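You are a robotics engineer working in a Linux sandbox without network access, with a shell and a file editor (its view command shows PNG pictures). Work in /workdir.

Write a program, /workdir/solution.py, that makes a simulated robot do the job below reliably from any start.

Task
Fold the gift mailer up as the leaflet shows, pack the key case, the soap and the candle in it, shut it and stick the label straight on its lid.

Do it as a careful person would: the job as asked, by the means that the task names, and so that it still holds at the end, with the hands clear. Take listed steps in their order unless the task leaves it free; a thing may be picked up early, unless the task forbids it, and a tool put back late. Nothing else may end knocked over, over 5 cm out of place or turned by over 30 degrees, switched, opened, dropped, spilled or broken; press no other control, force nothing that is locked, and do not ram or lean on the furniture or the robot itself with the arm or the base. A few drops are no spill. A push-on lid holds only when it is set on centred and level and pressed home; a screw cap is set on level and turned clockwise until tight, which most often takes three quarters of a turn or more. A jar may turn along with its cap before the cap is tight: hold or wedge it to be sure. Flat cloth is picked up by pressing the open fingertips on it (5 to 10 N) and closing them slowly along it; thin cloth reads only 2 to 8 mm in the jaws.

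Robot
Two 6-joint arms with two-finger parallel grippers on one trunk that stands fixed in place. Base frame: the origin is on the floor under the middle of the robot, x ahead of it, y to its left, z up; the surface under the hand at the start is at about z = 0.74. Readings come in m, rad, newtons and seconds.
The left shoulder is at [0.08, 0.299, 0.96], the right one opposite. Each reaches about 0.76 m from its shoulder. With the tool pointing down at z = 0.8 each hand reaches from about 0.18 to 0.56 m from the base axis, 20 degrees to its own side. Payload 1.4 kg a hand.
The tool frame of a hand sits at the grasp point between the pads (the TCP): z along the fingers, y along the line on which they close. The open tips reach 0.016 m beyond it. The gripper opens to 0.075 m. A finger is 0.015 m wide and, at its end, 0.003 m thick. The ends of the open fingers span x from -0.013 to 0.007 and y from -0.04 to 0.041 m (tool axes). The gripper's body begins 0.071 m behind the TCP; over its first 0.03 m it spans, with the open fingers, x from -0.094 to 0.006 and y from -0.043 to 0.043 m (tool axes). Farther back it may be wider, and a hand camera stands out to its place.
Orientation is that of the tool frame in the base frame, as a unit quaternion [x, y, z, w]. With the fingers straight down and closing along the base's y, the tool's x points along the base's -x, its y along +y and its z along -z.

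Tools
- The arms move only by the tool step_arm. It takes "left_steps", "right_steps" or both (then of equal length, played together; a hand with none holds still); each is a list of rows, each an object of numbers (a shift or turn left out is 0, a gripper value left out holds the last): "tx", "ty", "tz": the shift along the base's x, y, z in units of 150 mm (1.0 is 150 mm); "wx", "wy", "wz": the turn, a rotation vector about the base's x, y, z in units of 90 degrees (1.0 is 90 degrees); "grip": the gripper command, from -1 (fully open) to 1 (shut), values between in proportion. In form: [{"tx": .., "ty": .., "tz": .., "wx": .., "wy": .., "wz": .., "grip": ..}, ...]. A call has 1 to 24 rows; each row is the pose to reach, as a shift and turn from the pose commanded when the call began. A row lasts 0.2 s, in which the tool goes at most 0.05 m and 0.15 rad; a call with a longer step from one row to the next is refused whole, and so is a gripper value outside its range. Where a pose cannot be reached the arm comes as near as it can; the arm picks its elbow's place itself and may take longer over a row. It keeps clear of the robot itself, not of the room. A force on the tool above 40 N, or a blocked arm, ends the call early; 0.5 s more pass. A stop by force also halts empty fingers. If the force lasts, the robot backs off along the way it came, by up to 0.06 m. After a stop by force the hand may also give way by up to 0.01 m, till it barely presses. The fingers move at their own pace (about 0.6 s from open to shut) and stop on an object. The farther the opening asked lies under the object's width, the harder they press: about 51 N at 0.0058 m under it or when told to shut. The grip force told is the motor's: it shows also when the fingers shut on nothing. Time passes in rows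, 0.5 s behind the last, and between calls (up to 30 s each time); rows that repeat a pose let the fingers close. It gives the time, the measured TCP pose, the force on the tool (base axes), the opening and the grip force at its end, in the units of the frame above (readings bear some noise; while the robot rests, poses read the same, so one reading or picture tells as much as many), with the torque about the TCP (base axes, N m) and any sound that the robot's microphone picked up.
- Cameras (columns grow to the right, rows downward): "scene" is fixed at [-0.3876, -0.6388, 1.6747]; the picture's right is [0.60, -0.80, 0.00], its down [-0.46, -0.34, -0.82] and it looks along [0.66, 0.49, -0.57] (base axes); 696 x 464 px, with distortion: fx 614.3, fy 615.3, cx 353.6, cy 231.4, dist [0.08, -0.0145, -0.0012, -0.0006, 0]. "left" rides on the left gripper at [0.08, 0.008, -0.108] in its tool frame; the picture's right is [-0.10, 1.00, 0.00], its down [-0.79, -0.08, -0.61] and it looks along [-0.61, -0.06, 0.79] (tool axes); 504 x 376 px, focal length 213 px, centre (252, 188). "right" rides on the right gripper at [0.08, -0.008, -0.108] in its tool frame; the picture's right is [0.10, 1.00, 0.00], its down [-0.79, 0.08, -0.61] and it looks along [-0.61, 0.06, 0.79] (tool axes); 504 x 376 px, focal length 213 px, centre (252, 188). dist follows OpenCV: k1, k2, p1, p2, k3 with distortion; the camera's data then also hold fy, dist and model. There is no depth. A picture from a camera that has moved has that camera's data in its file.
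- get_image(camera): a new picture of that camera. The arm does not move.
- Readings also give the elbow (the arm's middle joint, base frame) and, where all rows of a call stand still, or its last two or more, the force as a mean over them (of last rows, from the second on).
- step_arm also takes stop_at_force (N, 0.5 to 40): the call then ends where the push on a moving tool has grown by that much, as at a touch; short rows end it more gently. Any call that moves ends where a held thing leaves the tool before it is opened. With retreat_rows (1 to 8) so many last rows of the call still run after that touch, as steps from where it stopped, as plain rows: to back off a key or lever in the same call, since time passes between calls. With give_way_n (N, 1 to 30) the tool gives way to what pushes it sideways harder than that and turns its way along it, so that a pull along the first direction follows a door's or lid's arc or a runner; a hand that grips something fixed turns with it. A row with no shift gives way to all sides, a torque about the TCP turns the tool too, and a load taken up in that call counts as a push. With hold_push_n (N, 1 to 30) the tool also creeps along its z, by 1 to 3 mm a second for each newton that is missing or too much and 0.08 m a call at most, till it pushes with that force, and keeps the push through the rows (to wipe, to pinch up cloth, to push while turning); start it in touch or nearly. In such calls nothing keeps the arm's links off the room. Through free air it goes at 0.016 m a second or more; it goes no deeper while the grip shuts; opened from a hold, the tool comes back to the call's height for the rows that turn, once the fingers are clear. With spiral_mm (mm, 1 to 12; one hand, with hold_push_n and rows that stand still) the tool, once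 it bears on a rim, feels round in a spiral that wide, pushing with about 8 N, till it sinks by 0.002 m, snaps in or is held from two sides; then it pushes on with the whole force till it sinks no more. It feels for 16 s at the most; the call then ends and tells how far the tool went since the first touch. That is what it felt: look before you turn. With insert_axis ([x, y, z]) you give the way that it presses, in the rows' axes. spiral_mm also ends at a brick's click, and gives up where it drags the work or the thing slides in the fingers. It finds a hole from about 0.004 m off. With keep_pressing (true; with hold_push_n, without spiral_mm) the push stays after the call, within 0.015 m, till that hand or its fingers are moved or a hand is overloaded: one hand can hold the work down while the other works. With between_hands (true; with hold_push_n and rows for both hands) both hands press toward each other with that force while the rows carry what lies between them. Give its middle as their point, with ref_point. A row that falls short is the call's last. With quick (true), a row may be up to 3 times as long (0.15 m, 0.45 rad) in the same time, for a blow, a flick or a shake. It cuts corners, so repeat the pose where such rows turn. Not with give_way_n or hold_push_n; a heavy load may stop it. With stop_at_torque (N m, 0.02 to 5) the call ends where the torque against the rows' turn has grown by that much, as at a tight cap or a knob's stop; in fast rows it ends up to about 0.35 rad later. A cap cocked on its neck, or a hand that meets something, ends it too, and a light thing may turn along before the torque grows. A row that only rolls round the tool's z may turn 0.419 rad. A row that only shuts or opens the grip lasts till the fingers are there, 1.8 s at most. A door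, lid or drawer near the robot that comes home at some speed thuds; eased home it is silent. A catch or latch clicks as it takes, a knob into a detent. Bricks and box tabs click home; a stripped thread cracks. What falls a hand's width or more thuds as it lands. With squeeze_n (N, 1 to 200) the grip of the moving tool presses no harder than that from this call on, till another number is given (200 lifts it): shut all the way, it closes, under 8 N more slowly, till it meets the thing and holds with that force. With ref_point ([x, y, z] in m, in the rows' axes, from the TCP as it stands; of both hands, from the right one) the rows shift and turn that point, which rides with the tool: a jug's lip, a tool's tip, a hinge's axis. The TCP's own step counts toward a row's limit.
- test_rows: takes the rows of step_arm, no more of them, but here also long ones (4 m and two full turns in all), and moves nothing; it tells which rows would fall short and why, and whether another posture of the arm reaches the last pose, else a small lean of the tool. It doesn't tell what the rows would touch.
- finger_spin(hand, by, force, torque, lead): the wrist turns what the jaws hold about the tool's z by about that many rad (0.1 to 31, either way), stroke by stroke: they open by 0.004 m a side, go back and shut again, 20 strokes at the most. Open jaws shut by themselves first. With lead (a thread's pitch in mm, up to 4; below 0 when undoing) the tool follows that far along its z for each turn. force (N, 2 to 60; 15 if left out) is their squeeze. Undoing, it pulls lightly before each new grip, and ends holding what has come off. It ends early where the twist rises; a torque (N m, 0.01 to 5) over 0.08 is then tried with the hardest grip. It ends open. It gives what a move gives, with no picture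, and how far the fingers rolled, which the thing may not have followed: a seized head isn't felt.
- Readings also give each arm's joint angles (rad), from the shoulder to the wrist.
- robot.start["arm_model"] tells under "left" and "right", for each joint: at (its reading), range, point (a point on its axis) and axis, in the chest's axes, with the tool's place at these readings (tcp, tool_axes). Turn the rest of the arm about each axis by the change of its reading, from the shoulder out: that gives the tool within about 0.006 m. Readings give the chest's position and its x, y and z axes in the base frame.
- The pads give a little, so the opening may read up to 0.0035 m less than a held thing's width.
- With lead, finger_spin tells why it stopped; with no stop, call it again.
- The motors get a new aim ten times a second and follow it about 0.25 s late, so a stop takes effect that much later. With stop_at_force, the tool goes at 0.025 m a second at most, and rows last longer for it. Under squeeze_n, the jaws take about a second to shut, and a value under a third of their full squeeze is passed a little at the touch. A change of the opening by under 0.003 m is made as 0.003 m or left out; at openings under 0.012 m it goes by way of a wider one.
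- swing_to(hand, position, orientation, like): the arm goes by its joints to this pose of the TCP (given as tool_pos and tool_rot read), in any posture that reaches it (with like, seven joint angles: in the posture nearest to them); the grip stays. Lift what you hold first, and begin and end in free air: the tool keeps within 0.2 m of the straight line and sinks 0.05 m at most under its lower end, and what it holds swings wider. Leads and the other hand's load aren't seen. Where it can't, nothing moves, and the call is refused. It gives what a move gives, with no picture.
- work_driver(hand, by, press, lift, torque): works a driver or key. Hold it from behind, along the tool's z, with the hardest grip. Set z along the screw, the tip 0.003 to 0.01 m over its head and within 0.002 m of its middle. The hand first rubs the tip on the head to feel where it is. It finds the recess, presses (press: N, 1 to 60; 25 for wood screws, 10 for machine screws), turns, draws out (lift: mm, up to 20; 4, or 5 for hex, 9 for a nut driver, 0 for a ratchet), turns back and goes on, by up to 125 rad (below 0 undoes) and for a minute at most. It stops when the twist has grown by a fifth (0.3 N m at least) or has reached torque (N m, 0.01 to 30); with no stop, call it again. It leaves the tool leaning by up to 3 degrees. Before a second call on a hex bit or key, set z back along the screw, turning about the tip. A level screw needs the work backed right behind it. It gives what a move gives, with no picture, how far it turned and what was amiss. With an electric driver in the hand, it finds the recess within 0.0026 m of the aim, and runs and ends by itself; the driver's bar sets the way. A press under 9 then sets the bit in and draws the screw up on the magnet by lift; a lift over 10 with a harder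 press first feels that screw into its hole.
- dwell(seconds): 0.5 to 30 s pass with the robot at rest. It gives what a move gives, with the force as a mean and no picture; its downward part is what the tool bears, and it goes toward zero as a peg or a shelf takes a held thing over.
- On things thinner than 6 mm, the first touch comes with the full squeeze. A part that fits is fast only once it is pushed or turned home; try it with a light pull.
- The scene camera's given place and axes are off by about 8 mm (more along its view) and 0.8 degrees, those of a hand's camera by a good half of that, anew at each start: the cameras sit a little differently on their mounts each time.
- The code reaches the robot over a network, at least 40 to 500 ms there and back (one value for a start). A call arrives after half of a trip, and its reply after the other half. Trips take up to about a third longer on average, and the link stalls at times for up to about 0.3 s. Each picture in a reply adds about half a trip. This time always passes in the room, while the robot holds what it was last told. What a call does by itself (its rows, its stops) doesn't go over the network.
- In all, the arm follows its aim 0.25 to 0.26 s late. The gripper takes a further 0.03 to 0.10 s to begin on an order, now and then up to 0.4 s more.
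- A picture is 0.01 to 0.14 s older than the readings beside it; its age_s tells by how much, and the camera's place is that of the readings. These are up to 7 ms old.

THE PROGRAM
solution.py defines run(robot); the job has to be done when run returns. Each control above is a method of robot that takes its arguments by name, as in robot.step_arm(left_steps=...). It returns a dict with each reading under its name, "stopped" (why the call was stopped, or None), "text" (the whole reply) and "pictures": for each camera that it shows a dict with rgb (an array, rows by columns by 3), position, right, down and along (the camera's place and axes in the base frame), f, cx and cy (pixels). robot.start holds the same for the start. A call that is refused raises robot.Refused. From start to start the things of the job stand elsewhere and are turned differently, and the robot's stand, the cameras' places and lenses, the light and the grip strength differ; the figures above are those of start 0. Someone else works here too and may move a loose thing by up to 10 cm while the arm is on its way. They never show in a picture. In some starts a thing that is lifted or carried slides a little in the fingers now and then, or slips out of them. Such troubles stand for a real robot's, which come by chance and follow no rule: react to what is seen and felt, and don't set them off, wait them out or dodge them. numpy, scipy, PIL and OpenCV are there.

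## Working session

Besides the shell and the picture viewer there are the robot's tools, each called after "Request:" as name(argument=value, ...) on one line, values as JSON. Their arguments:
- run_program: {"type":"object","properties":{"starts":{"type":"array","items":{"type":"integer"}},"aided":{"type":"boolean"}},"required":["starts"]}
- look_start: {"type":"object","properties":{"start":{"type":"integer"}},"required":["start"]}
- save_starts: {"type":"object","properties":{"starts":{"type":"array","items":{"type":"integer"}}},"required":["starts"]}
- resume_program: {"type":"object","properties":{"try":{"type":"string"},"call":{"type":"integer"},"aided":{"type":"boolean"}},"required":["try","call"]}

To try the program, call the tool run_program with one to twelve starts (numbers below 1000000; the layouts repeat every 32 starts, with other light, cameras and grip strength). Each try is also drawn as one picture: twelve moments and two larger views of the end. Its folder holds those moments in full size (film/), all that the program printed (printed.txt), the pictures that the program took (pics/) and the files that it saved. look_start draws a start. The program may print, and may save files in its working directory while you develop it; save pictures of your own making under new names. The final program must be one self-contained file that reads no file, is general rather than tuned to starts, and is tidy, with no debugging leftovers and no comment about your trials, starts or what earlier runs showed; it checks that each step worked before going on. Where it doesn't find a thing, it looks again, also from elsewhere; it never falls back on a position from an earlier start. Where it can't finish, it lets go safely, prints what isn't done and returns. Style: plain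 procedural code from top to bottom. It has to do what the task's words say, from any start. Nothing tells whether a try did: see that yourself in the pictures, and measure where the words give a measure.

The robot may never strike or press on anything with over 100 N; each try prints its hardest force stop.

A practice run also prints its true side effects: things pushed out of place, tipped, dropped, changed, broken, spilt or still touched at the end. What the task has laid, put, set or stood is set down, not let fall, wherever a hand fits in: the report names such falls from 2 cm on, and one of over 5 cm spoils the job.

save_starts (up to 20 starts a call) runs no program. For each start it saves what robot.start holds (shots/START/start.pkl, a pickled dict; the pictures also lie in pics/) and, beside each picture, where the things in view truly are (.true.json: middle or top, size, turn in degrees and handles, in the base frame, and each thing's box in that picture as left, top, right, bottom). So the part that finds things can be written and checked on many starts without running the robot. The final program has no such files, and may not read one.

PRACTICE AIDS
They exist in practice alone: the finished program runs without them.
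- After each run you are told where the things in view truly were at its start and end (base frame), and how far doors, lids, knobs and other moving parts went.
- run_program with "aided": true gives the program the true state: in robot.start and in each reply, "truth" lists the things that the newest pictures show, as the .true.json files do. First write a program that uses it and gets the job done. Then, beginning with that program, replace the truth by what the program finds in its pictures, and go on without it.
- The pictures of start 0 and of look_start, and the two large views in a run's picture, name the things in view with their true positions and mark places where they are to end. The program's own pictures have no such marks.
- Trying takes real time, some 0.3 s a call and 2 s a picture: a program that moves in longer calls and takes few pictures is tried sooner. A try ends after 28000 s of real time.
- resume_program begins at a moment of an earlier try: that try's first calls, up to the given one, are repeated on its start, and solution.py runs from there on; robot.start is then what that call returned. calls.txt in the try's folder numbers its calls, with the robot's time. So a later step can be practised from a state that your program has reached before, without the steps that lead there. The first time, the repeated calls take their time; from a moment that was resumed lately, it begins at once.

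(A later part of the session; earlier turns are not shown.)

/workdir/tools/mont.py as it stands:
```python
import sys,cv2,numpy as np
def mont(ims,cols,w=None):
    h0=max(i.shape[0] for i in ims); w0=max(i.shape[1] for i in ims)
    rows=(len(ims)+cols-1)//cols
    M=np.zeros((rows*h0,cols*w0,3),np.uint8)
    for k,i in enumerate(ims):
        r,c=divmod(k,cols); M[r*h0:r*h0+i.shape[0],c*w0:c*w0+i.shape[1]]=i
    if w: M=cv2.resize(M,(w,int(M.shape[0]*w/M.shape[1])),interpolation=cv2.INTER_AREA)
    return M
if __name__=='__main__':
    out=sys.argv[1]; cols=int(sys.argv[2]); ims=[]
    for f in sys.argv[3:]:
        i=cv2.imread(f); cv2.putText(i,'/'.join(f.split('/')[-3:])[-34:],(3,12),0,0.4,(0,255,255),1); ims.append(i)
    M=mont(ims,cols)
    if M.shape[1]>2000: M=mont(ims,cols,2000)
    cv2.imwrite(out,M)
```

Request:
run_program(starts=[216,217,218,219,220,221,222,223,224,225,226,227], aided=false)

```text
start 216: the program ran to its end; ended at 837 s after 463 calls; force stops 0; side effects: none; picture: runs/071_start216/film.png
truly, at the start (base frame, m): gift mailer middle [0.465, -0.065, 0.741], turned -67.0 degrees; key case middle [0.354, 0.302, 0.748], turned 34.0 degrees; gift mailer inside top [0.469, -0.063, 0.743], turned -67.0 degrees; soap middle [0.362, 0.454, 0.748], turned 96.0 degrees; candle middle [0.525, 0.272, 0.749], turned 109.0 degrees; label middle [0.369, -0.358, 0.815], turned -61.0 degrees; label feeder middle [0.402, -0.339, 0.777], turned -61.0 degrees; gift mailer right front ear middle [0.43, -0.197, 0.741], turned to -0.0 degrees (shut 90.0, open 0.0); gift mailer right inner wall middle [0.544, -0.246, 0.741], turned to -0.0 degrees (shut 90.0, open 0.0); gift mailer right wall top middle [0.529, -0.213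, 0.741], turned to -0.0 degrees (shut 90.0, open 0.0); gift mailer right outer wall middle [0.514, -0.178, 0.741], turned to -0.0 degrees (shut 90.0, open 0.0); gift mailer front wall middle [0.387, -0.099, 0.741], turned to 0.0 degrees (shut 90.0, open 0.0); cream table lamp middle [0.51, -0.75, 0.777], turned -90.0 degrees
truly, at the end (base frame, m): gift mailer middle [0.444, 0.06, 0.741], turned -63.0 degrees; label middle [0.453, 0.04, 0.81], turned -63.0 degrees; label feeder middle [0.402, -0.339, 0.777], turned -61.0 degrees; gift mailer left wall top middle [0.405, 0.136, 0.81], turned to 91.1 degrees (shut 90.0, open 0.0); gift mailer left outer wall middle [0.404, 0.139, 0.776], turned to 89.6 degrees (shut 90.0, open 0.0)
truly, parts that move: gift mailer right front ear turns from 90 (shut) to 0 (open) degrees: -0 at the start, -0 to 172 on the way, 89.5 at the end; gift mailer right inner wall turns from 90 (shut) to 0 (open) degrees: -0 at the start, -0 to 111.1 on the way, 88 at the end; gift mailer right wall top turns from 90 (shut) to 0 (open) degrees: -0 at the start, -0.1 to 99.1 on the way, 91.4 at the end; gift mailer right outer wall turns from 90 (shut) to 0 (open) degrees: -0 at the start, -1.3 to 90.5 on the way, 89.6 at the end; gift mailer front wall turns from 90 (shut) to 0 (open) degrees: 0 at the start, -4.7 to 89.6 on the way, 89.3 at the end; gift mailer left inner wall turns from 90 (shut) to 0 (open) degrees: -0 at the start, -2 to 110.1 on the way, 88.3 at the end; gift mailer left wall top turns from 90 (shut) to 0 (open) degrees: -0 at the start, -1.9 to 98.7 on the way, 91.1 at the end; gift mailer left outer wall turns from 90 (shut) to 0 (open) degrees: -0 at the start, -1.3 to 90.6 on the way, 89.6 at the end
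The mailer is folded, packed, shut and labelled.

start 217: the program ran to its end; ended at 887 s after 478 calls; force stops 0; side effects: none; picture: runs/071_start217/film.png
truly, at the start (base frame, m): gift mailer middle [0.392, 0.065, 0.741], turned -148.0 degrees; key case middle [0.42, 0.372, 0.748], turned -119.0 degrees; gift mailer inside top [0.394, 0.061, 0.743], turned -148.0 degrees; soap middle [0.493, 0.497, 0.748], turned 45.0 degrees; candle middle [0.508, 0.273, 0.749], turned 72.0 degrees; label middle [0.269, -0.258, 0.815], turned -89.0 degrees; label feeder middle [0.307, -0.257, 0.777], turned -89.0 degrees; gift mailer front wall middle [0.346, 0.137, 0.741], turned to 0.0 degrees (shut 90.0, open 0.0); gift mailer left front ear middle [0.437, 0.194, 0.741], turned to -0.0 degrees (shut 90.0, open 0.0); gift mailer right front ear middle [0.255, 0.079, 0.741], turned to -0.0 degrees (shut 90.0, open 0.0); gift mailer left outer wall middle [0.496, 0.13, 0.741], turned to -0.0 degrees (shut 90.0, open 0.0); gift mailer left wall top middle [0.528, 0.151, 0.741], turned to -0.0 degrees (shut 90.0, open 0.0); gift mailer right outer wall middle [0.288, -0.001, 0.741], turned to -0.0 degrees (shut 90.0, open 0.0); gift mailer right lid wing middle [0.396, -0.134, 0.741], turned to 0.0 degrees (shut 90.0, open 0.0); gift mailer left inner wall middle [0.559, 0.17, 0.741], turned to -0.0 degrees (shut 90.0, open 0.0); gift mailer right wall top middle [0.256, -0.021, 0.741], turned to -0.0 degrees (shut 90.0, open 0.0)
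truly, at the end (base frame, m): label middle [0.454, 0.082, 0.81], turned -65.0 degrees; label feeder middle [0.307, -0.257, 0.777], turned -89.0 degrees; gift mailer left wall top middle [0.41, 0.177, 0.81], turned to 92.0 degrees (shut 90.0, open 0.0); cream table lamp middle [0.46, -0.7, 0.777], turned -90.0 degrees; gift mailer left outer wall middle [0.408, 0.18, 0.776], turned to 89.6 degrees (shut 90.0, open 0.0); gift mailer left inner wall middle [0.411, 0.174, 0.777], turned to 87.4 degrees (shut 90.0, open 0.0)
truly, parts that move: gift mailer front wall turns from 90 (shut) to 0 (open) degrees: 0 at the start, -3.1 to 89.6 on the way, 89.3 at the end; gift mailer left front ear turns from 90 (shut) to 0 (open) degrees: -0 at the start, -0 to 172 on the way, 89.8 at the end; gift mailer right front ear turns from 90 (shut) to 0 (open) degrees: -0 at the start, -0 to 172 on the way, 90 at the end; gift mailer left outer wall turns from 90 (shut) to 0 (open) degrees: -0 at the start, -1.3 to 90.7 on the way, 89.6 at the end; gift mailer left wall top turns from 90 (shut) to 0 (open) degrees: -0 at the start, -1.7 to 98.1 on the way, 92 at the end; gift mailer right outer wall turns from 90 (shut) to 0 (open) degrees: -0 at the start, -1.4 to 90.5 on the way, 89.6 at the end; gift mailer right lid wing turns from 90 (shut) to 0 (open) degrees: 0 at the start, 0 to 172 on the way, 103.1 at the end; gift mailer left inner wall turns from 90 (shut) to 0 (open) degrees: -0 at the start, -1.8 to 110.3 on the way, 87.4 at the end
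The mailer is folded, packed, shut and labelled.

start 218: the program ran to its end; ended at 801 s after 462 calls; force stops 0; side effects: none; picture: runs/071_start218/film.png
truly, at the start (base frame, m): gift mailer middle [0.459, -0.051, 0.741], turned -14.0 degrees; key case middle [0.605, 0.233, 0.748], turned 132.0 degrees; gift mailer inside top [0.46, -0.047, 0.743], turned -14.0 degrees; soap middle [0.583, 0.386, 0.748], turned 147.0 degrees; candle middle [0.451, 0.36, 0.749], turned 86.0 degrees; label middle [0.463, -0.405, 0.815], turned -86.0 degrees; label feeder middle [0.501, -0.402, 0.777], turned -86.0 degrees; gift mailer left front ear middle [0.335, -0.108, 0.741], turned to -0.0 degrees (shut 90.0, open 0.0); gift mailer front wall middle [0.439, -0.134, 0.741], turned to 0.0 degrees (shut 90.0, open 0.0); gift mailer right front ear middle [0.544, -0.159, 0.741], turned to -0.0 degrees (shut 90.0, open 0.0)
truly, at the end (base frame, m): label middle [0.452, 0.043, 0.81], turned -65.0 degrees; label feeder middle [0.501, -0.402, 0.777], turned -86.0 degrees; gift mailer left wall top middle [0.409, 0.137, 0.81], turned to 92.3 degrees (shut 90.0, open 0.0); gift mailer left outer wall middle [0.407, 0.14, 0.776], turned to 89.6 degrees (shut 90.0, open 0.0); gift mailer left inner wall middle [0.411, 0.134, 0.777], turned to 87.1 degrees (shut 90.0, open 0.0)
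truly, parts that move: gift mailer left front ear turns from 90 (shut) to 0 (open) degrees: -0 at the start, -0 to 168.7 on the way, 89.5 at the end; gift mailer front wall turns from 90 (shut) to 0 (open) degrees: 0 at the start, -3.2 to 89.5 on the way, 89.3 at the end; gift mailer right front ear turns from 90 (shut) to 0 (open) degrees: -0 at the start, -0 to 172 on the way, 89.5 at the end; gift mailer left lid wing turns from 90 (shut) to 0 (open) degrees: 0 at the start, -0.4 to 172 on the way, 102.3 at the end; gift mailer left back ear turns from 90 (shut) to 0 (open) degrees: 0 at the start, -49.8 to 172 on the way, 89.5 at the end; gift mailer back wall turns from 90 (shut) to 0 (open) degrees: -0 at the start, -0.1 to 96.4 on the way, 91.1 at the end; gift mailer lid turns from 90 (shut) to 0 (open) degrees: -0 at the start, -9.2 to 91.5 on the way, 91.5 at the end; gift mailer left outer wall turns from 90 (shut) to 0 (open) degrees: -0 at the start, -1.4 to 90.6 on the way, 89.6 at the end
The mailer is folded, packed, shut and labelled.

start 219: the program ran to its end; ended at 912 s after 449 calls; force stops 0; side effects: none; picture: runs/071_start219/film.png
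truly, at the start (base frame, m): gift mailer middle [0.415, -0.041, 0.741], turned -108.0 degrees; key case middle [0.534, 0.4, 0.748], turned -76.0 degrees; gift mailer inside top [0.418, -0.043, 0.743], turned -108.0 degrees; soap middle [0.575, 0.245, 0.748], turned 46.0 degrees; candle middle [0.348, 0.188, 0.749], turned -71.0 degrees; label middle [0.54, -0.373, 0.815], turned -94.0 degrees; gift mailer right front ear middle [0.302, -0.119, 0.741], turned to -0.0 degrees (shut 90.0, open 0.0); gift mailer right outer wall middle [0.378, -0.159, 0.741], turned to -0.0 degrees (shut 90.0, open 0.0); gift mailer right wall top middle [0.366, -0.195, 0.741], turned to -0.0 degrees (shut 90.0, open 0.0); gift mailer left front ear middle [0.366, 0.087, 0.741], turned to -0.0 degrees (shut 90.0, open 0.0); gift mailer right inner wall middle [0.355, -0.23, 0.741], turned to -0.0 degrees (shut 90.0, open 0.0); gift mailer front wall middle [0.333, -0.016, 0.741], turned to 0.0 degrees (shut 90.0, open 0.0); gift mailer left inner wall middle [0.474, 0.147, 0.741], turned to -0.0 degrees (shut 90.0, open 0.0); gift mailer left wall top middle [0.463, 0.112, 0.741], turned to -0.0 degrees (shut 90.0, open 0.0); gift mailer left outer wall middle [0.452, 0.076, 0.741], turned to -0.0 degrees (shut 90.0, open 0.0); gift mailer right back ear middle [0.463, -0.169, 0.741], turned to 0.0 degrees (shut 90.0, open 0.0)
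truly, at the end (base frame, m): label middle [0.452, 0.043, 0.81], turned -66.0 degrees; gift mailer left wall top middle [0.405, 0.14, 0.81], turned to 91.5 degrees (shut 90.0, open 0.0); gift mailer left outer wall middle [0.404, 0.143, 0.776], turned to 89.6 degrees (shut 90.0, open 0.0); label feeder middle [0.577, -0.376, 0.777], turned -94.0 degrees; gift mailer left inner wall middle [0.407, 0.136, 0.777], turned to 87.9 degrees (shut 90.0, open 0.0)
truly, parts that move: gift mailer right front ear turns from 90 (shut) to 0 (open) degrees: -0 at the start, -0 to 172 on the way, 89.5 at the end; gift mailer right outer wall turns from 90 (shut) to 0 (open) degrees: -0 at the start, -1.4 to 90.5 on the way, 89.6 at the end; gift mailer right wall top turns from 90 (shut) to 0 (open) degrees: -0 at the start, -0 to 99 on the way, 91.4 at the end; gift mailer left front ear turns from 90 (shut) to 0 (open) degrees: -0 at the start, -0 to 172 on the way, 89.9 at the end; gift mailer right inner wall turns from 90 (shut) to 0 (open) degrees: -0 at the start, -0 to 110.5 on the way, 88 at the end; gift mailer front wall turns from 90 (shut) to 0 (open) degrees: 0 at the start, -6.6 to 89.6 on the way, 89.3 at the end; gift mailer left inner wall turns from 90 (shut) to 0 (open) degrees: -0 at the start, -2.4 to 111.1 on the way, 87.9 at the end; gift mailer left wall top turns from 90 (shut) to 0 (open) degrees: -0 at the start, -2.2 to 98.3 on the way, 91.5 at the end
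The mailer is folded, packed, shut and labelled.

start 220: the program ran to its end; ended at 829 s after 447 calls; force stops 0; side effects: none; picture: runs/071_start220/film.png
truly, at the start (base frame, m): gift mailer middle [0.437, 0.139, 0.741], turned -144.0 degrees; key case middle [0.339, 0.356, 0.748], turned 76.0 degrees; gift mailer inside top [0.439, 0.136, 0.743], turned -144.0 degrees; soap middle [0.502, 0.332, 0.748], turned 15.0 degrees; candle middle [0.568, 0.454, 0.749], turned 62.0 degrees; label middle [0.414, -0.324, 0.815], turned -129.0 degrees; gift mailer right inner wall middle [0.276, 0.023, 0.741], turned to -0.0 degrees (shut 90.0, open 0.0); gift mailer right wall top middle [0.306, 0.045, 0.741], turned to -0.0 degrees (shut 90.0, open 0.0); gift mailer front wall middle [0.386, 0.208, 0.741], turned to 0.0 degrees (shut 90.0, open 0.0); gift mailer right front ear middle [0.3, 0.144, 0.741], turned to -0.0 degrees (shut 90.0, open 0.0); gift mailer right outer wall middle [0.337, 0.067, 0.741], turned to -0.0 degrees (shut 90.0, open 0.0); gift mailer right back ear middle [0.399, 0.007, 0.741], turned to 0.0 degrees (shut 90.0, open 0.0); gift mailer left front ear middle [0.474, 0.271, 0.741], turned to -0.0 degrees (shut 90.0, open 0.0); gift mailer right lid wing middle [0.453, -0.058, 0.741], turned to 0.0 degrees (shut 90.0, open 0.0); gift mailer back wall middle [0.487, 0.069, 0.741], turned to -0.0 degrees (shut 90.0, open 0.0); gift mailer left outer wall middle [0.536, 0.211, 0.741], turned to -0.0 degrees (shut 90.0, open 0.0)
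truly, at the end (base frame, m): label middle [0.449, 0.042, 0.81], turned -57.0 degrees; label feeder middle [0.444, -0.348, 0.777], turned -129.0 degrees; gift mailer left wall top middle [0.393, 0.13, 0.81], turned to 91.2 degrees (shut 90.0, open 0.0); gift mailer left outer wall middle [0.391, 0.133, 0.776], turned to 89.6 degrees (shut 90.0, open 0.0); gift mailer left lid wing middle [0.402, 0.12, 0.784], turned to 102.3 degrees (shut 90.0, open 0.0); cream table lamp middle [0.51, -0.75, 0.777], turned -90.0 degrees
truly, parts that move: gift mailer right inner wall turns from 90 (shut) to 0 (open) degrees: -0 at the start, -0 to 110.2 on the way, 87.6 at the end; gift mailer right wall top turns from 90 (shut) to 0 (open) degrees: -0 at the start, -0 to 99 on the way, 91.8 at the end; gift mailer front wall turns from 90 (shut) to 0 (open) degrees: 0 at the start, -4 to 89.6 on the way, 89.3 at the end; gift mailer right front ear turns from 90 (shut) to 0 (open) degrees: -0 at the start, -0 to 172 on the way, 89.5 at the end; gift mailer right outer wall turns from 90 (shut) to 0 (open) degrees: -0 at the start, -1.4 to 90.5 on the way, 89.6 at the end; gift mailer right back ear turns from 90 (shut) to 0 (open) degrees: 0 at the start, -11.1 to 172 on the way, 89.9 at the end; gift mailer left front ear turns from 90 (shut) to 0 (open) degrees: -0 at the start, -0 to 172 on the way, 89.5 at the end; gift mailer right lid wing turns from 90 (shut) to 0 (open) degrees: 0 at the start, 0 to 172 on the way, 102.9 at the end
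The mailer is folded, packed, shut and labelled.

start 221: the program ran to its end; ended at 871 s after 484 calls; force stops 0; side effects: none; picture: runs/071_start221/film.png
truly, at the start (base frame, m): gift mailer middle [0.498, -0.004, 0.741], turned 41.0 degrees; key case middle [0.37, 0.426, 0.748], turned 22.0 degrees; gift mailer inside top [0.496, -0.001, 0.743], turned 41.0 degrees; soap middle [0.502, 0.461, 0.748], turned -49.0 degrees; candle middle [0.621, 0.299, 0.749], turned -127.0 degrees; label middle [0.469, -0.273, 0.815], turned -57.0 degrees; gift mailer tuck flap middle [0.333, 0.185, 0.741], turned to -0.0 degrees (shut 90.0, open 0.0); gift mailer lid middle [0.386, 0.124, 0.741], turned to -0.0 degrees (shut 90.0, open 0.0); gift mailer right lid wing middle [0.464, 0.191, 0.741], turned to 0.0 degrees (shut 90.0, open 0.0); gift mailer left lid wing middle [0.31, 0.057, 0.741], turned to 0.0 degrees (shut 90.0, open 0.0); gift mailer back wall middle [0.442, 0.061, 0.741], turned to -0.0 degrees (shut 90.0, open 0.0); gift mailer right back ear middle [0.524, 0.13, 0.741], turned to 0.0 degrees (shut 90.0, open 0.0); gift mailer left back ear middle [0.362, -0.011, 0.741], turned to 0.0 degrees (shut 90.0, open 0.0); label feeder middle [0.501, -0.252, 0.777], turned -57.0 degrees; gift mailer left inner wall middle [0.349, -0.134, 0.741], turned to -0.0 degrees (shut 90.0, open 0.0); gift mailer right outer wall middle [0.591, 0.077, 0.741], turned to -0.0 degrees (shut 90.0, open 0.0)
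truly, at the end (base frame, m): label middle [0.445, 0.115, 0.81], turned -61.0 degrees; gift mailer left outer wall middle [0.393, 0.211, 0.776], turned to 89.6 degrees (shut 90.0, open 0.0); label feeder middle [0.501, -0.252, 0.777], turned -57.0 degrees; gift mailer lid middle [0.436, 0.134, 0.808], turned to 91.5 degrees (shut 90.0, open 0.0); gift mailer front wall middle [0.39, 0.109, 0.776], turned to 89.3 degrees (shut 90.0, open 0.0); gift mailer tuck flap middle [0.393, 0.11, 0.775], turned to 88.1 degrees (shut 90.0, open 0.0)
truly, parts that move: gift mailer tuck flap turns from 90 (shut) to 0 (open) degrees: -0 at the start, -0 to 114.6 on the way, 88.1 at the end; gift mailer lid turns from 90 (shut) to 0 (open) degrees: -0 at the start, -8.9 to 91.5 on the way, 91.5 at the end; gift mailer right lid wing turns from 90 (shut) to 0 (open) degrees: 0 at the start, 0 to 172 on the way, 103.1 at the end; gift mailer left lid wing turns from 90 (shut) to 0 (open) degrees: 0 at the start, -0.6 to 172 on the way, 102.3 at the end; gift mailer back wall turns from 90 (shut) to 0 (open) degrees: -0 at the start, -0.2 to 129.4 on the way, 91.1 at the end; gift mailer right back ear turns from 90 (shut) to 0 (open) degrees: 0 at the start, -22.7 to 170.7 on the way, 89.5 at the end; gift mailer left back ear turns from 90 (shut) to 0 (open) degrees: 0 at the start, -46.2 to 172 on the way, 89.5 at the end; gift mailer left inner wall turns from 90 (shut) to 0 (open) degrees: -0 at the start, -2.3 to 109.7 on the way, 87.7 at the end
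The mailer is folded, packed, shut and labelled.

start 222: the program ran to its end; ended at 890 s after 459 calls; force stops 0; side effects: none; picture: runs/071_start222/film.png
truly, at the start (base frame, m): gift mailer middle [0.316, 0.016, 0.741], turned -120.0 degrees; key case middle [0.247, 0.215, 0.748], turned 93.0 degrees; gift mailer inside top [0.319, 0.014, 0.743], turned -120.0 degrees; soap middle [0.549, 0.276, 0.748], turned 20.0 degrees; candle middle [0.533, 0.127, 0.749], turned 9.0 degrees; label middle [0.43, -0.409, 0.815], turned -87.0 degrees; gift mailer right back ear middle [0.335, -0.119, 0.741], turned to 0.0 degrees (shut 90.0, open 0.0); gift mailer right outer wall middle [0.254, -0.09, 0.741], turned to -0.0 degrees (shut 90.0, open 0.0); gift mailer back wall middle [0.39, -0.027, 0.741], turned to -0.0 degrees (shut 90.0, open 0.0); gift mailer left front ear middle [0.297, 0.152, 0.741], turned to -0.0 degrees (shut 90.0, open 0.0); gift mailer right wall top middle [0.235, -0.123, 0.741], turned to -0.0 degrees (shut 90.0, open 0.0); gift mailer right lid wing middle [0.411, -0.158, 0.741], turned to 0.0 degrees (shut 90.0, open 0.0); gift mailer right inner wall middle [0.216, -0.155, 0.741], turned to -0.0 degrees (shut 90.0, open 0.0); gift mailer left outer wall middle [0.378, 0.122, 0.741], turned to -0.0 degrees (shut 90.0, open 0.0); gift mailer right front ear middle [0.189, -0.034, 0.741], turned to -0.0 degrees (shut 90.0, open 0.0); gift mailer lid middle [0.463, -0.07, 0.741], turned to -0.0 degrees (shut 90.0, open 0.0)
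truly, at the end (base frame, m): label middle [0.449, 0.04, 0.81], turned -64.0 degrees; label feeder middle [0.468, -0.407, 0.777], turned -87.0 degrees
truly, parts that move: gift mailer right back ear turns from 90 (shut) to 0 (open) degrees: 0 at the start, -25.4 to 167.3 on the way, 90 at the end; gift mailer right outer wall turns from 90 (shut) to 0 (open) degrees: -0 at the start, -1.4 to 90.5 on the way, 89.6 at the end; gift mailer back wall turns from 90 (shut) to 0 (open) degrees: -0 at the start, -0 to 96.4 on the way, 91.1 at the end; gift mailer left front ear turns from 90 (shut) to 0 (open) degrees: -0 at the start, -0 to 172 on the way, 89.5 at the end; gift mailer right wall top turns from 90 (shut) to 0 (open) degrees: -0 at the start, -0 to 99 on the way, 92.4 at the end; gift mailer right lid wing turns from 90 (shut) to 0 (open) degrees: 0 at the start, 0 to 172 on the way, 103.1 at the end; gift mailer right inner wall turns from 90 (shut) to 0 (open) degrees: -0 at the start, -0 to 110.8 on the way, 87 at the end; gift mailer left outer wall turns from 90 (shut) to 0 (open) degrees: -0 at the start, -1.4 to 90.6 on the way, 89.6 at the end
The mailer is folded, packed, shut and labelled.

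start 223: the program ran to its end; ended at 794 s after 443 calls; force stops 0; side effects: none; picture: runs/071_start223/film.png
truly, at the start (base frame, m): gift mailer middle [0.448, 0.068, 0.741], turned -78.0 degrees; key case middle [0.396, 0.369, 0.748], turned 56.0 degrees; gift mailer inside top [0.452, 0.069, 0.743], turned -78.0 degrees; soap middle [0.513, 0.421, 0.748], turned -156.0 degrees; candle middle [0.664, 0.354, 0.749], turned -163.0 degrees; label middle [0.539, -0.316, 0.815], turned -53.0 degrees; gift mailer left inner wall middle [0.408, 0.262, 0.741], turned to -0.0 degrees (shut 90.0, open 0.0); gift mailer left wall top middle [0.415, 0.226, 0.741], turned to -0.0 degrees (shut 90.0, open 0.0); gift mailer left outer wall middle [0.423, 0.188, 0.741], turned to -0.0 degrees (shut 90.0, open 0.0); gift mailer left front ear middle [0.343, 0.156, 0.741], turned to -0.0 degrees (shut 90.0, open 0.0); gift mailer left back ear middle [0.509, 0.191, 0.741], turned to 0.0 degrees (shut 90.0, open 0.0); label feeder middle [0.569, -0.294, 0.777], turned -53.0 degrees; gift mailer front wall middle [0.364, 0.051, 0.741], turned to 0.0 degrees (shut 90.0, open 0.0); gift mailer left lid wing middle [0.593, 0.203, 0.741], turned to 0.0 degrees (shut 90.0, open 0.0); gift mailer back wall middle [0.532, 0.085, 0.741], turned to -0.0 degrees (shut 90.0, open 0.0); gift mailer right inner wall middle [0.488, -0.126, 0.741], turned to -0.0 degrees (shut 90.0, open 0.0)
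truly, at the end (base frame, m): gift mailer middle [0.426, 0.076, 0.741], turned -58.0 degrees; label middle [0.436, 0.059, 0.81], turned -58.0 degrees; gift mailer left wall top middle [0.381, 0.148, 0.81], turned to 92.5 degrees (shut 90.0, open 0.0); gift mailer left outer wall middle [0.379, 0.151, 0.776], turned to 89.6 degrees (shut 90.0, open 0.0); gift mailer left inner wall middle [0.383, 0.145, 0.777], turned to 86.9 degrees (shut 90.0, open 0.0); label feeder middle [0.569, -0.294, 0.777], turned -53.0 degrees
truly, parts that move: gift mailer left inner wall turns from 90 (shut) to 0 (open) degrees: -0 at the start, -2.4 to 110.6 on the way, 86.9 at the end; gift mailer left wall top turns from 90 (shut) to 0 (open) degrees: -0 at the start, -2.2 to 96.2 on the way, 92.5 at the end; gift mailer left outer wall turns from 90 (shut) to 0 (open) degrees: -0 at the start, -1.2 to 90.7 on the way, 89.6 at the end; gift mailer left front ear turns from 90 (shut) to 0 (open) degrees: -0 at the start, -0 to 171.6 on the way, 89.5 at the end; gift mailer left back ear turns from 90 (shut) to 0 (open) degrees: 0 at the start, -39.2 to 172 on the way, 89.5 at the end; gift mailer front wall turns from 90 (shut) to 0 (open) degrees: 0 at the start, -5.6 to 89.5 on the way, 89.3 at the end; gift mailer left lid wing turns from 90 (shut) to 0 (open) degrees: 0 at the start, -1.3 to 172 on the way, 102.4 at the end; gift mailer back wall turns from 90 (shut) to 0 (open) degrees: -0 at the start, -0 to 96.8 on the way, 91.1 at the end
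The mailer is folded, packed, shut and labelled.

start 224: the program ran to its end; ended at 520 s after 286 calls; force stops 0; side effects: none; picture: runs/071_start224/film.png
truly, at the start (base frame, m): gift mailer middle [0.321, 0.067, 0.741], turned -92.0 degrees; key case middle [0.398, 0.435, 0.748], turned -178.0 degrees; gift mailer inside top [0.325, 0.067, 0.743], turned -92.0 degrees; soap middle [0.473, 0.303, 0.748], turned -167.0 degrees; candle middle [0.578, 0.404, 0.749], turned -177.0 degrees; label middle [0.5, -0.338, 0.815], turned -56.0 degrees; gift mailer right front ear middle [0.231, -0.037, 0.741], turned to -0.0 degrees (shut 90.0, open 0.0); gift mailer right outer wall middle [0.315, -0.056, 0.741], turned to -0.0 degrees (shut 90.0, open 0.0); gift mailer right wall top middle [0.314, -0.094, 0.741], turned to -0.0 degrees (shut 90.0, open 0.0); gift mailer front wall middle [0.235, 0.071, 0.741], turned to -0.0 degrees (shut 90.0, open 0.0); gift mailer right inner wall middle [0.312, -0.13, 0.741], turned to -0.0 degrees (shut 90.0, open 0.0); gift mailer right back ear middle [0.4, -0.044, 0.741], turned to 0.0 degrees (shut 90.0, open 0.0); gift mailer left inner wall middle [0.329, 0.265, 0.741], turned to -0.0 degrees (shut 90.0, open 0.0); gift mailer back wall middle [0.407, 0.063, 0.741], turned to -0.0 degrees (shut 90.0, open 0.0); gift mailer left wall top middle [0.328, 0.228, 0.741], turned to -0.0 degrees (shut 90.0, open 0.0); gift mailer left outer wall middle [0.326, 0.19, 0.741], turned to -0.0 degrees (shut 90.0, open 0.0)
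truly, at the end (base frame, m): gift mailer middle [0.462, 0.037, 0.741], turned -49.0 degrees; key case middle [0.459, 0.043, 0.751], turned 131.0 degrees; candle middle [0.504, 0.503, 0.749], turned -157.0 degrees; label middle [0.5, -0.338, 0.815], turned -56.0 degrees; gift mailer left lid wing middle [0.435, 0.149, 0.86], turned to 1.2 degrees (shut 90.0, open 0.0); label feeder middle [0.532, -0.316, 0.777], turned -56.0 degrees; cream table lamp middle [0.46, -0.75, 0.777], turned -90.0 degrees; gift mailer left outer wall middle [0.403, 0.103, 0.776], turned to 89.6 degrees (shut 90.0, open 0.0)
truly, parts that move: gift mailer right front ear turns from 90 (shut) to 0 (open) degrees: -0 at the start, -0 to 172 on the way, 89.6 at the end; gift mailer right outer wall turns from 90 (shut) to 0 (open) degrees: -0 at the start, -1.4 to 90.5 on the way, 89.6 at the end; gift mailer right wall top turns from 90 (shut) to 0 (open) degrees: -0 at the start, -0 to 99 on the way, 93.9 at the end; gift mailer front wall turns from 90 (shut) to 0 (open) degrees: -0 at the start, -7 to 89.6 on the way, 89.3 at the end; gift mailer right inner wall turns from 90 (shut) to 0 (open) degrees: -0 at the start, -0 to 107.2 on the way, 85.5 at the end; gift mailer right back ear turns from 90 (shut) to 0 (open) degrees: 0 at the start, -15.5 to 171.5 on the way, 89.7 at the end; gift mailer left inner wall turns from 90 (shut) to 0 (open) degrees: -0 at the start, -2.1 to 110.3 on the way, 86.2 at the end; gift mailer back wall turns from 90 (shut) to 0 (open) degrees: -0 at the start, -0.1 to 149.3 on the way, 89 at the end
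Stopped because the soap is not to be seen.  Not done: packing the gifts, shutting the lid, sticking the label on.

start 225: the program ran to its end; ended at 1096 s after 562 calls; force stops 0; side effects: none; picture: runs/071_start225/film.png
truly, at the start (base frame, m): gift mailer middle [0.476, 0.043, 0.741], turned 119.0 degrees; key case middle [0.288, 0.488, 0.748], turned -33.0 degrees; gift mailer inside top [0.472, 0.041, 0.743], turned 119.0 degrees; soap middle [0.304, 0.351, 0.748], turned -180.0 degrees; candle middle [0.408, 0.374, 0.749], turned -90.0 degrees; label middle [0.293, -0.325, 0.815], turned -112.0 degrees; label feeder middle [0.328, -0.34, 0.777], turned -112.0 degrees; gift mailer right inner wall middle [0.381, 0.217, 0.741], turned to -0.0 degrees (shut 90.0, open 0.0); gift mailer right wall top middle [0.399, 0.184, 0.741], turned to -0.0 degrees (shut 90.0, open 0.0); gift mailer right outer wall middle [0.417, 0.151, 0.741], turned to -0.0 degrees (shut 90.0, open 0.0); gift mailer right back ear middle [0.35, 0.097, 0.741], turned to 0.0 degrees (shut 90.0, open 0.0); gift mailer right lid wing middle [0.278, 0.052, 0.741], turned to 0.0 degrees (shut 90.0, open 0.0); gift mailer right front ear middle [0.499, 0.178, 0.741], turned to -0.0 degrees (shut 90.0, open 0.0); gift mailer left lid wing middle [0.375, -0.128, 0.741], turned to 0.0 degrees (shut 90.0, open 0.0); gift mailer back wall middle [0.4, 0.002, 0.741], turned to -0.0 degrees (shut 90.0, open 0.0); gift mailer lid middle [0.326, -0.038, 0.741], turned to -0.0 degrees (shut 90.0, open 0.0)
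truly, at the end (base frame, m): label middle [0.445, 0.043, 0.81], turned -63.0 degrees; label feeder middle [0.328, -0.34, 0.777], turned -112.0 degrees; cream table lamp middle [0.41, -0.75, 0.777], turned -90.0 degrees; gift mailer left outer wall middle [0.392, 0.14, 0.776], turned to 89.6 degrees (shut 90.0, open 0.0)
truly, parts that move: gift mailer right inner wall turns from 90 (shut) to 0 (open) degrees: -0 at the start, -0 to 107.4 on the way, 87.3 at the end; gift mailer right wall top turns from 90 (shut) to 0 (open) degrees: -0 at the start, -0.1 to 99 on the way, 92.1 at the end; gift mailer right outer wall turns from 90 (shut) to 0 (open) degrees: -0 at the start, -1.4 to 90.5 on the way, 89.6 at the end; gift mailer right back ear turns from 90 (shut) to 0 (open) degrees: 0 at the start, -15.9 to 167.6 on the way, 89.5 at the end; gift mailer right lid wing turns from 90 (shut) to 0 (open) degrees: 0 at the start, 0 to 172 on the way, 103 at the end; gift mailer right front ear turns from 90 (shut) to 0 (open) degrees: -0 at the start, -0 to 172 on the way, 89.5 at the end; gift mailer left lid wing turns from 90 (shut) to 0 (open) degrees: 0 at the start, -1.3 to 172 on the way, 102.6 at the end; gift mailer back wall turns from 90 (shut) to 0 (open) degrees: -0 at the start, -0 to 149.4 on the way, 91.1 at the end
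The mailer is folded, packed, shut and labelled.

start 226: the program ran to its end; ended at 841 s after 466 calls; force stops 0; side effects: none; picture: runs/071_start226/film.png
truly, at the start (base frame, m): gift mailer middle [0.467, -0.006, 0.741], turned -172.0 degrees; key case middle [0.645, 0.223, 0.748], turned 25.0 degrees; gift mailer inside top [0.468, -0.01, 0.743], turned -172.0 degrees; soap middle [0.367, 0.237, 0.748], turned -67.0 degrees; candle middle [0.548, 0.293, 0.749], turned 170.0 degrees; label middle [0.562, -0.402, 0.815], turned -117.0 degrees; gift mailer right back ear middle [0.373, -0.104, 0.741], turned to 0.0 degrees (shut 90.0, open 0.0); gift mailer right wall top middle [0.308, -0.028, 0.741], turned to -0.0 degrees (shut 90.0, open 0.0); gift mailer right inner wall middle [0.272, -0.033, 0.741], turned to -0.0 degrees (shut 90.0, open 0.0); gift mailer right outer wall middle [0.346, -0.023, 0.741], turned to -0.0 degrees (shut 90.0, open 0.0); gift mailer right lid wing middle [0.39, -0.188, 0.741], turned to 0.0 degrees (shut 90.0, open 0.0); gift mailer right front ear middle [0.349, 0.063, 0.741], turned to -0.0 degrees (shut 90.0, open 0.0); gift mailer front wall middle [0.455, 0.079, 0.741], turned to 0.0 degrees (shut 90.0, open 0.0); gift mailer back wall middle [0.48, -0.091, 0.741], turned to -0.0 degrees (shut 90.0, open 0.0); gift mailer lid middle [0.491, -0.174, 0.741], turned to -0.0 degrees (shut 90.0, open 0.0); gift mailer left front ear middle [0.562, 0.093, 0.741], turned to -0.0 degrees (shut 90.0, open 0.0)
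truly, at the end (base frame, m): label middle [0.443, 0.047, 0.81], turned -66.0 degrees; gift mailer left outer wall middle [0.395, 0.144, 0.776], turned to 89.6 degrees (shut 90.0, open 0.0); label feeder middle [0.595, -0.42, 0.777], turned -117.0 degrees
truly, parts that move: gift mailer right back ear turns from 90 (shut) to 0 (open) degrees: 0 at the start, -29.3 to 163.4 on the way, 89.7 at the end; gift mailer right wall top turns from 90 (shut) to 0 (open) degrees: -0 at the start, -0 to 98.4 on the way, 92.1 at the end; gift mailer right inner wall turns from 90 (shut) to 0 (open) degrees: -0 at the start, -0 to 108.1 on the way, 87.3 at the end; gift mailer right outer wall turns from 90 (shut) to 0 (open) degrees: -0 at the start, -1.4 to 90.5 on the way, 89.6 at the end; gift mailer right lid wing turns from 90 (shut) to 0 (open) degrees: 0 at the start, 0 to 172 on the way, 103.1 at the end; gift mailer right front ear turns from 90 (shut) to 0 (open) degrees: -0 at the start, -0 to 172 on the way, 89.5 at the end; gift mailer front wall turns from 90 (shut) to 0 (open) degrees: 0 at the start, -2.9 to 89.6 on the way, 89.3 at the end; gift mailer back wall turns from 90 (shut) to 0 (open) degrees: -0 at the start, -0.1 to 95.9 on the way, 91.1 at the end
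The mailer is folded, packed, shut and labelled.

start 227: the program ran to its end; ended at 758 s after 428 calls; force stops 0; side effects: none; picture: runs/071_start227/film.png
truly, at the start (base frame, m): gift mailer middle [0.372, -0.022, 0.741], turned -97.0 degrees; key case middle [0.589, 0.3, 0.748], turned -3.0 degrees; gift mailer inside top [0.376, -0.023, 0.743], turned -97.0 degrees; soap middle [0.569, 0.208, 0.748], turned 38.0 degrees; candle middle [0.601, 0.418, 0.749], turned 88.0 degrees; label middle [0.491, -0.403, 0.815], turned -60.0 degrees; gift mailer right front ear middle [0.275, -0.118, 0.741], turned to -0.0 degrees (shut 90.0, open 0.0); gift mailer right outer wall middle [0.357, -0.144, 0.741], turned to -0.0 degrees (shut 90.0, open 0.0); gift mailer front wall middle [0.287, -0.011, 0.741], turned to -0.0 degrees (shut 90.0, open 0.0); gift mailer right wall top middle [0.352, -0.182, 0.741], turned to -0.0 degrees (shut 90.0, open 0.0); gift mailer right inner wall middle [0.347, -0.218, 0.741], turned to -0.0 degrees (shut 90.0, open 0.0); gift mailer right back ear middle [0.442, -0.14, 0.741], turned to 0.0 degrees (shut 90.0, open 0.0); gift mailer back wall middle [0.458, -0.033, 0.741], turned to -0.0 degrees (shut 90.0, open 0.0); gift mailer left front ear middle [0.302, 0.095, 0.741], turned to -0.0 degrees (shut 90.0, open 0.0); gift mailer left outer wall middle [0.388, 0.1, 0.741], turned to -0.0 degrees (shut 90.0, open 0.0); gift mailer right lid wing middle [0.528, -0.145, 0.741], turned to 0.0 degrees (shut 90.0, open 0.0)
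truly, at the end (base frame, m): label middle [0.45, 0.037, 0.81], turned -65.0 degrees; label feeder middle [0.524, -0.384, 0.777], turned -60.0 degrees; gift mailer left wall top middle [0.403, 0.135, 0.81], turned to 91.7 degrees (shut 90.0, open 0.0); gift mailer left outer wall middle [0.401, 0.138, 0.776], turned to 89.6 degrees (shut 90.0, open 0.0); gift mailer left lid wing middle [0.411, 0.123, 0.784], turned to 102.5 degrees (shut 90.0, open 0.0)
truly, parts that move: gift mailer right front ear turns from 90 (shut) to 0 (open) degrees: -0 at the start, -0 to 172 on the way, 90 at the end; gift mailer right outer wall turns from 90 (shut) to 0 (open) degrees: -0 at the start, -1.3 to 90.5 on the way, 89.6 at the end; gift mailer front wall turns from 90 (shut) to 0 (open) degrees: -0 at the start, -5.8 to 89.6 on the way, 89.3 at the end; gift mailer right wall top turns from 90 (shut) to 0 (open) degrees: -0 at the start, -0 to 99.1 on the way, 92.2 at the end; gift mailer right inner wall turns from 90 (shut) to 0 (open) degrees: -0 at the start, -0 to 108.6 on the way, 87.2 at the end; gift mailer right back ear turns from 90 (shut) to 0 (open) degrees: 0 at the start, -17.3 to 167.4 on the way, 89.9 at the end; gift mailer back wall turns from 90 (shut) to 0 (open) degrees: -0 at the start, -0 to 97 on the way, 91.1 at the end; gift mailer left front ear turns from 90 (shut) to 0 (open) degrees: -0 at the start, -2.5 to 172 on the way, 89.5 at the end
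The mailer is folded, packed, shut and labelled.
```

```bash
cd /workdir; ls runs/071_start224/pics | tail -40; tail -60 runs/071_start224/calls.txt | cut -c1-170
```

```text
229_right.json
229_right.png
265_scene.json
265_scene.png
266_right.json
266_right.png
269_scene.json
269_scene.png
270_right.json
270_right.png
275_left.json
275_left.png
277_left.json
277_left.png
281_scene.json
281_scene.png
282_right.json
282_right.png
298_left.json
298_left.png
300_left.json
300_left.png
306_left.json
306_left.png
307_left.json
307_left.png
309_left.json
309_left.png
311_left.json
311_left.png
313_left.json
313_left.png
316_left.json
316_left.png
318_left.json
318_left.png
320_left.json
320_left.png
322_left.json
322_left.png
227 424.2 s step_arm
228 426.3 s step_arm
229 426.5 s get_image
230 426.9 s get_image
231 430.5 s step_arm
232 432.0 s step_arm
233 432.2 s get_image
234 432.7 s get_image
235 434.0 s step_arm
236 436.1 s step_arm
237 440.0 s step_arm
238 442.2 s step_arm
239 442.4 s get_image
240 444.1 s step_arm
241 444.3 s get_image
242 446.1 s step_arm
243 448.0 s step_arm
244 449.9 s step_arm
245 450.1 s get_image
246 450.4 s get_image
247 453.8 s step_arm
248 455.9 s step_arm
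249 456.8 s step_arm
250 457.7 s step_arm
251 459.8 s step_arm
252 460.6 s step_arm
253 461.6 s step_arm
254 462.5 s step_arm
255 463.4 s step_arm
256 464.5 s step_arm
257 467.6 s step_arm
258 468.7 s step_arm
259 471.9 s step_arm
260 475.1 s step_arm
261 475.2 s get_image
262 476.9 s step_arm
263 477.1 s get_image
264 479.0 s step_arm
265 482.1 s step_arm
266 483.4 s step_arm
267 484.7 s step_arm
268 485.8 s step_arm
269 486.0 s get_image
270 486.6 s get_image
271 490.4 s step_arm
272 490.6 s get_image
273 493.4 s step_arm
274 493.6 s get_image
275 497.2 s step_arm
276 497.4 s get_image
277 500.9 s step_arm
278 501.1 s get_image
279 504.0 s step_arm
280 504.1 s get_image
281 508.9 s step_arm
282 509.1 s get_image
283 512.2 s step_arm
284 512.4 s get_image
285 517.6 s step_arm
286 519.9 s step_arm
```

View /workdir/runs/071_start224/film.png

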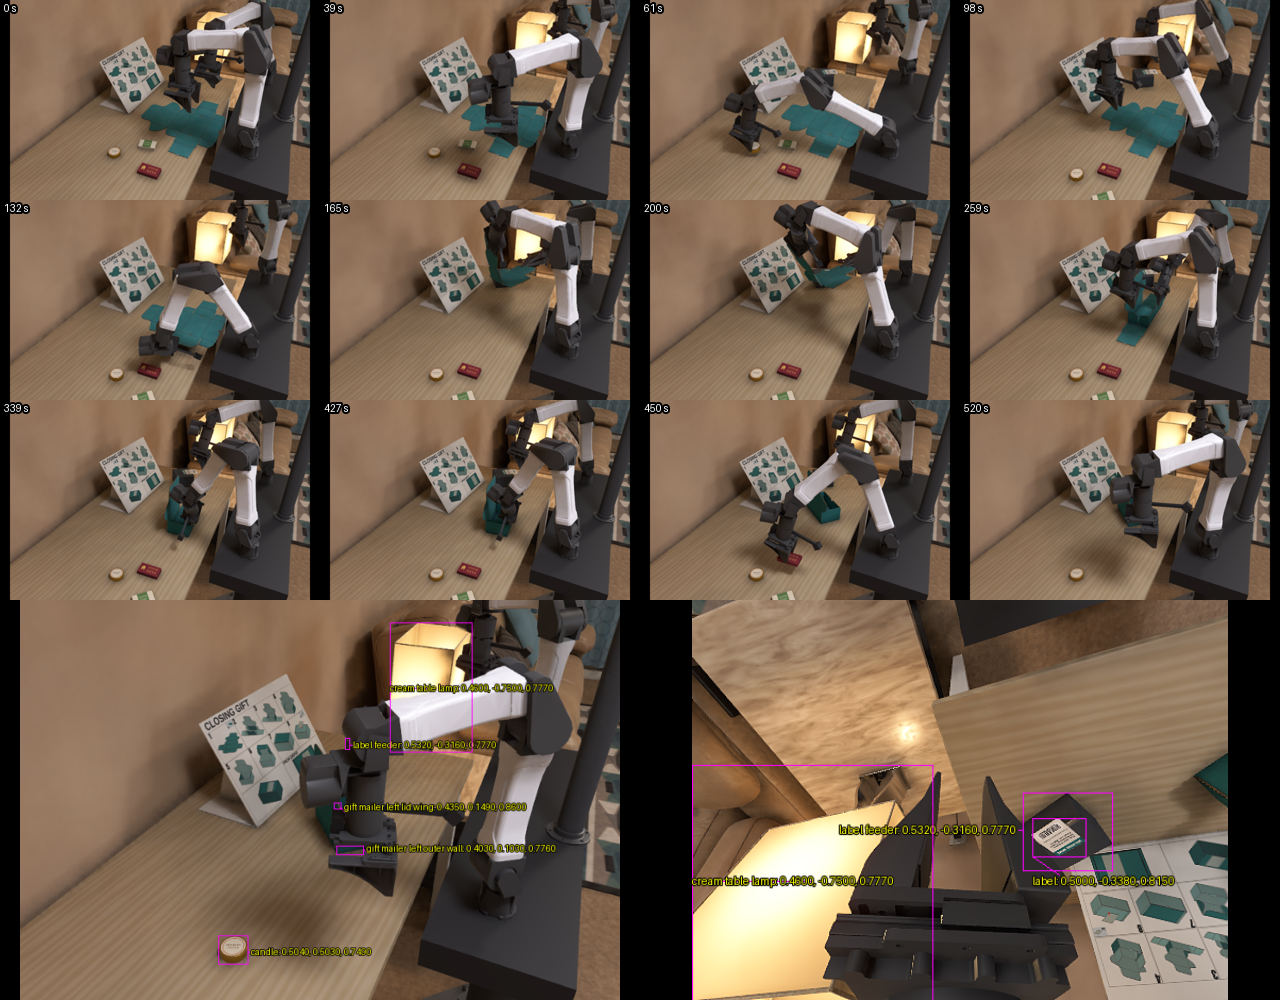

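```bash
cd /workdir && python3 - <<'EOF'
import sys,cv2; sys.path.insert(0,'tools')
from mont import mont
ims=[]
for n in (275,277,298,300,306,307,309,311,313,316,318,320):
    im=cv2.imread(f'runs/071_start224/pics/{n}_left.png'); cv2.putText(im,str(n),(5,20),0,0.7,(0,255,255),2); ims.append(im)
cv2.imwrite('tmp/m.png',cv2.resize(mont(ims,4),None,fx=0.8,fy=0.8))
EOF
```

```text
(no output)
```

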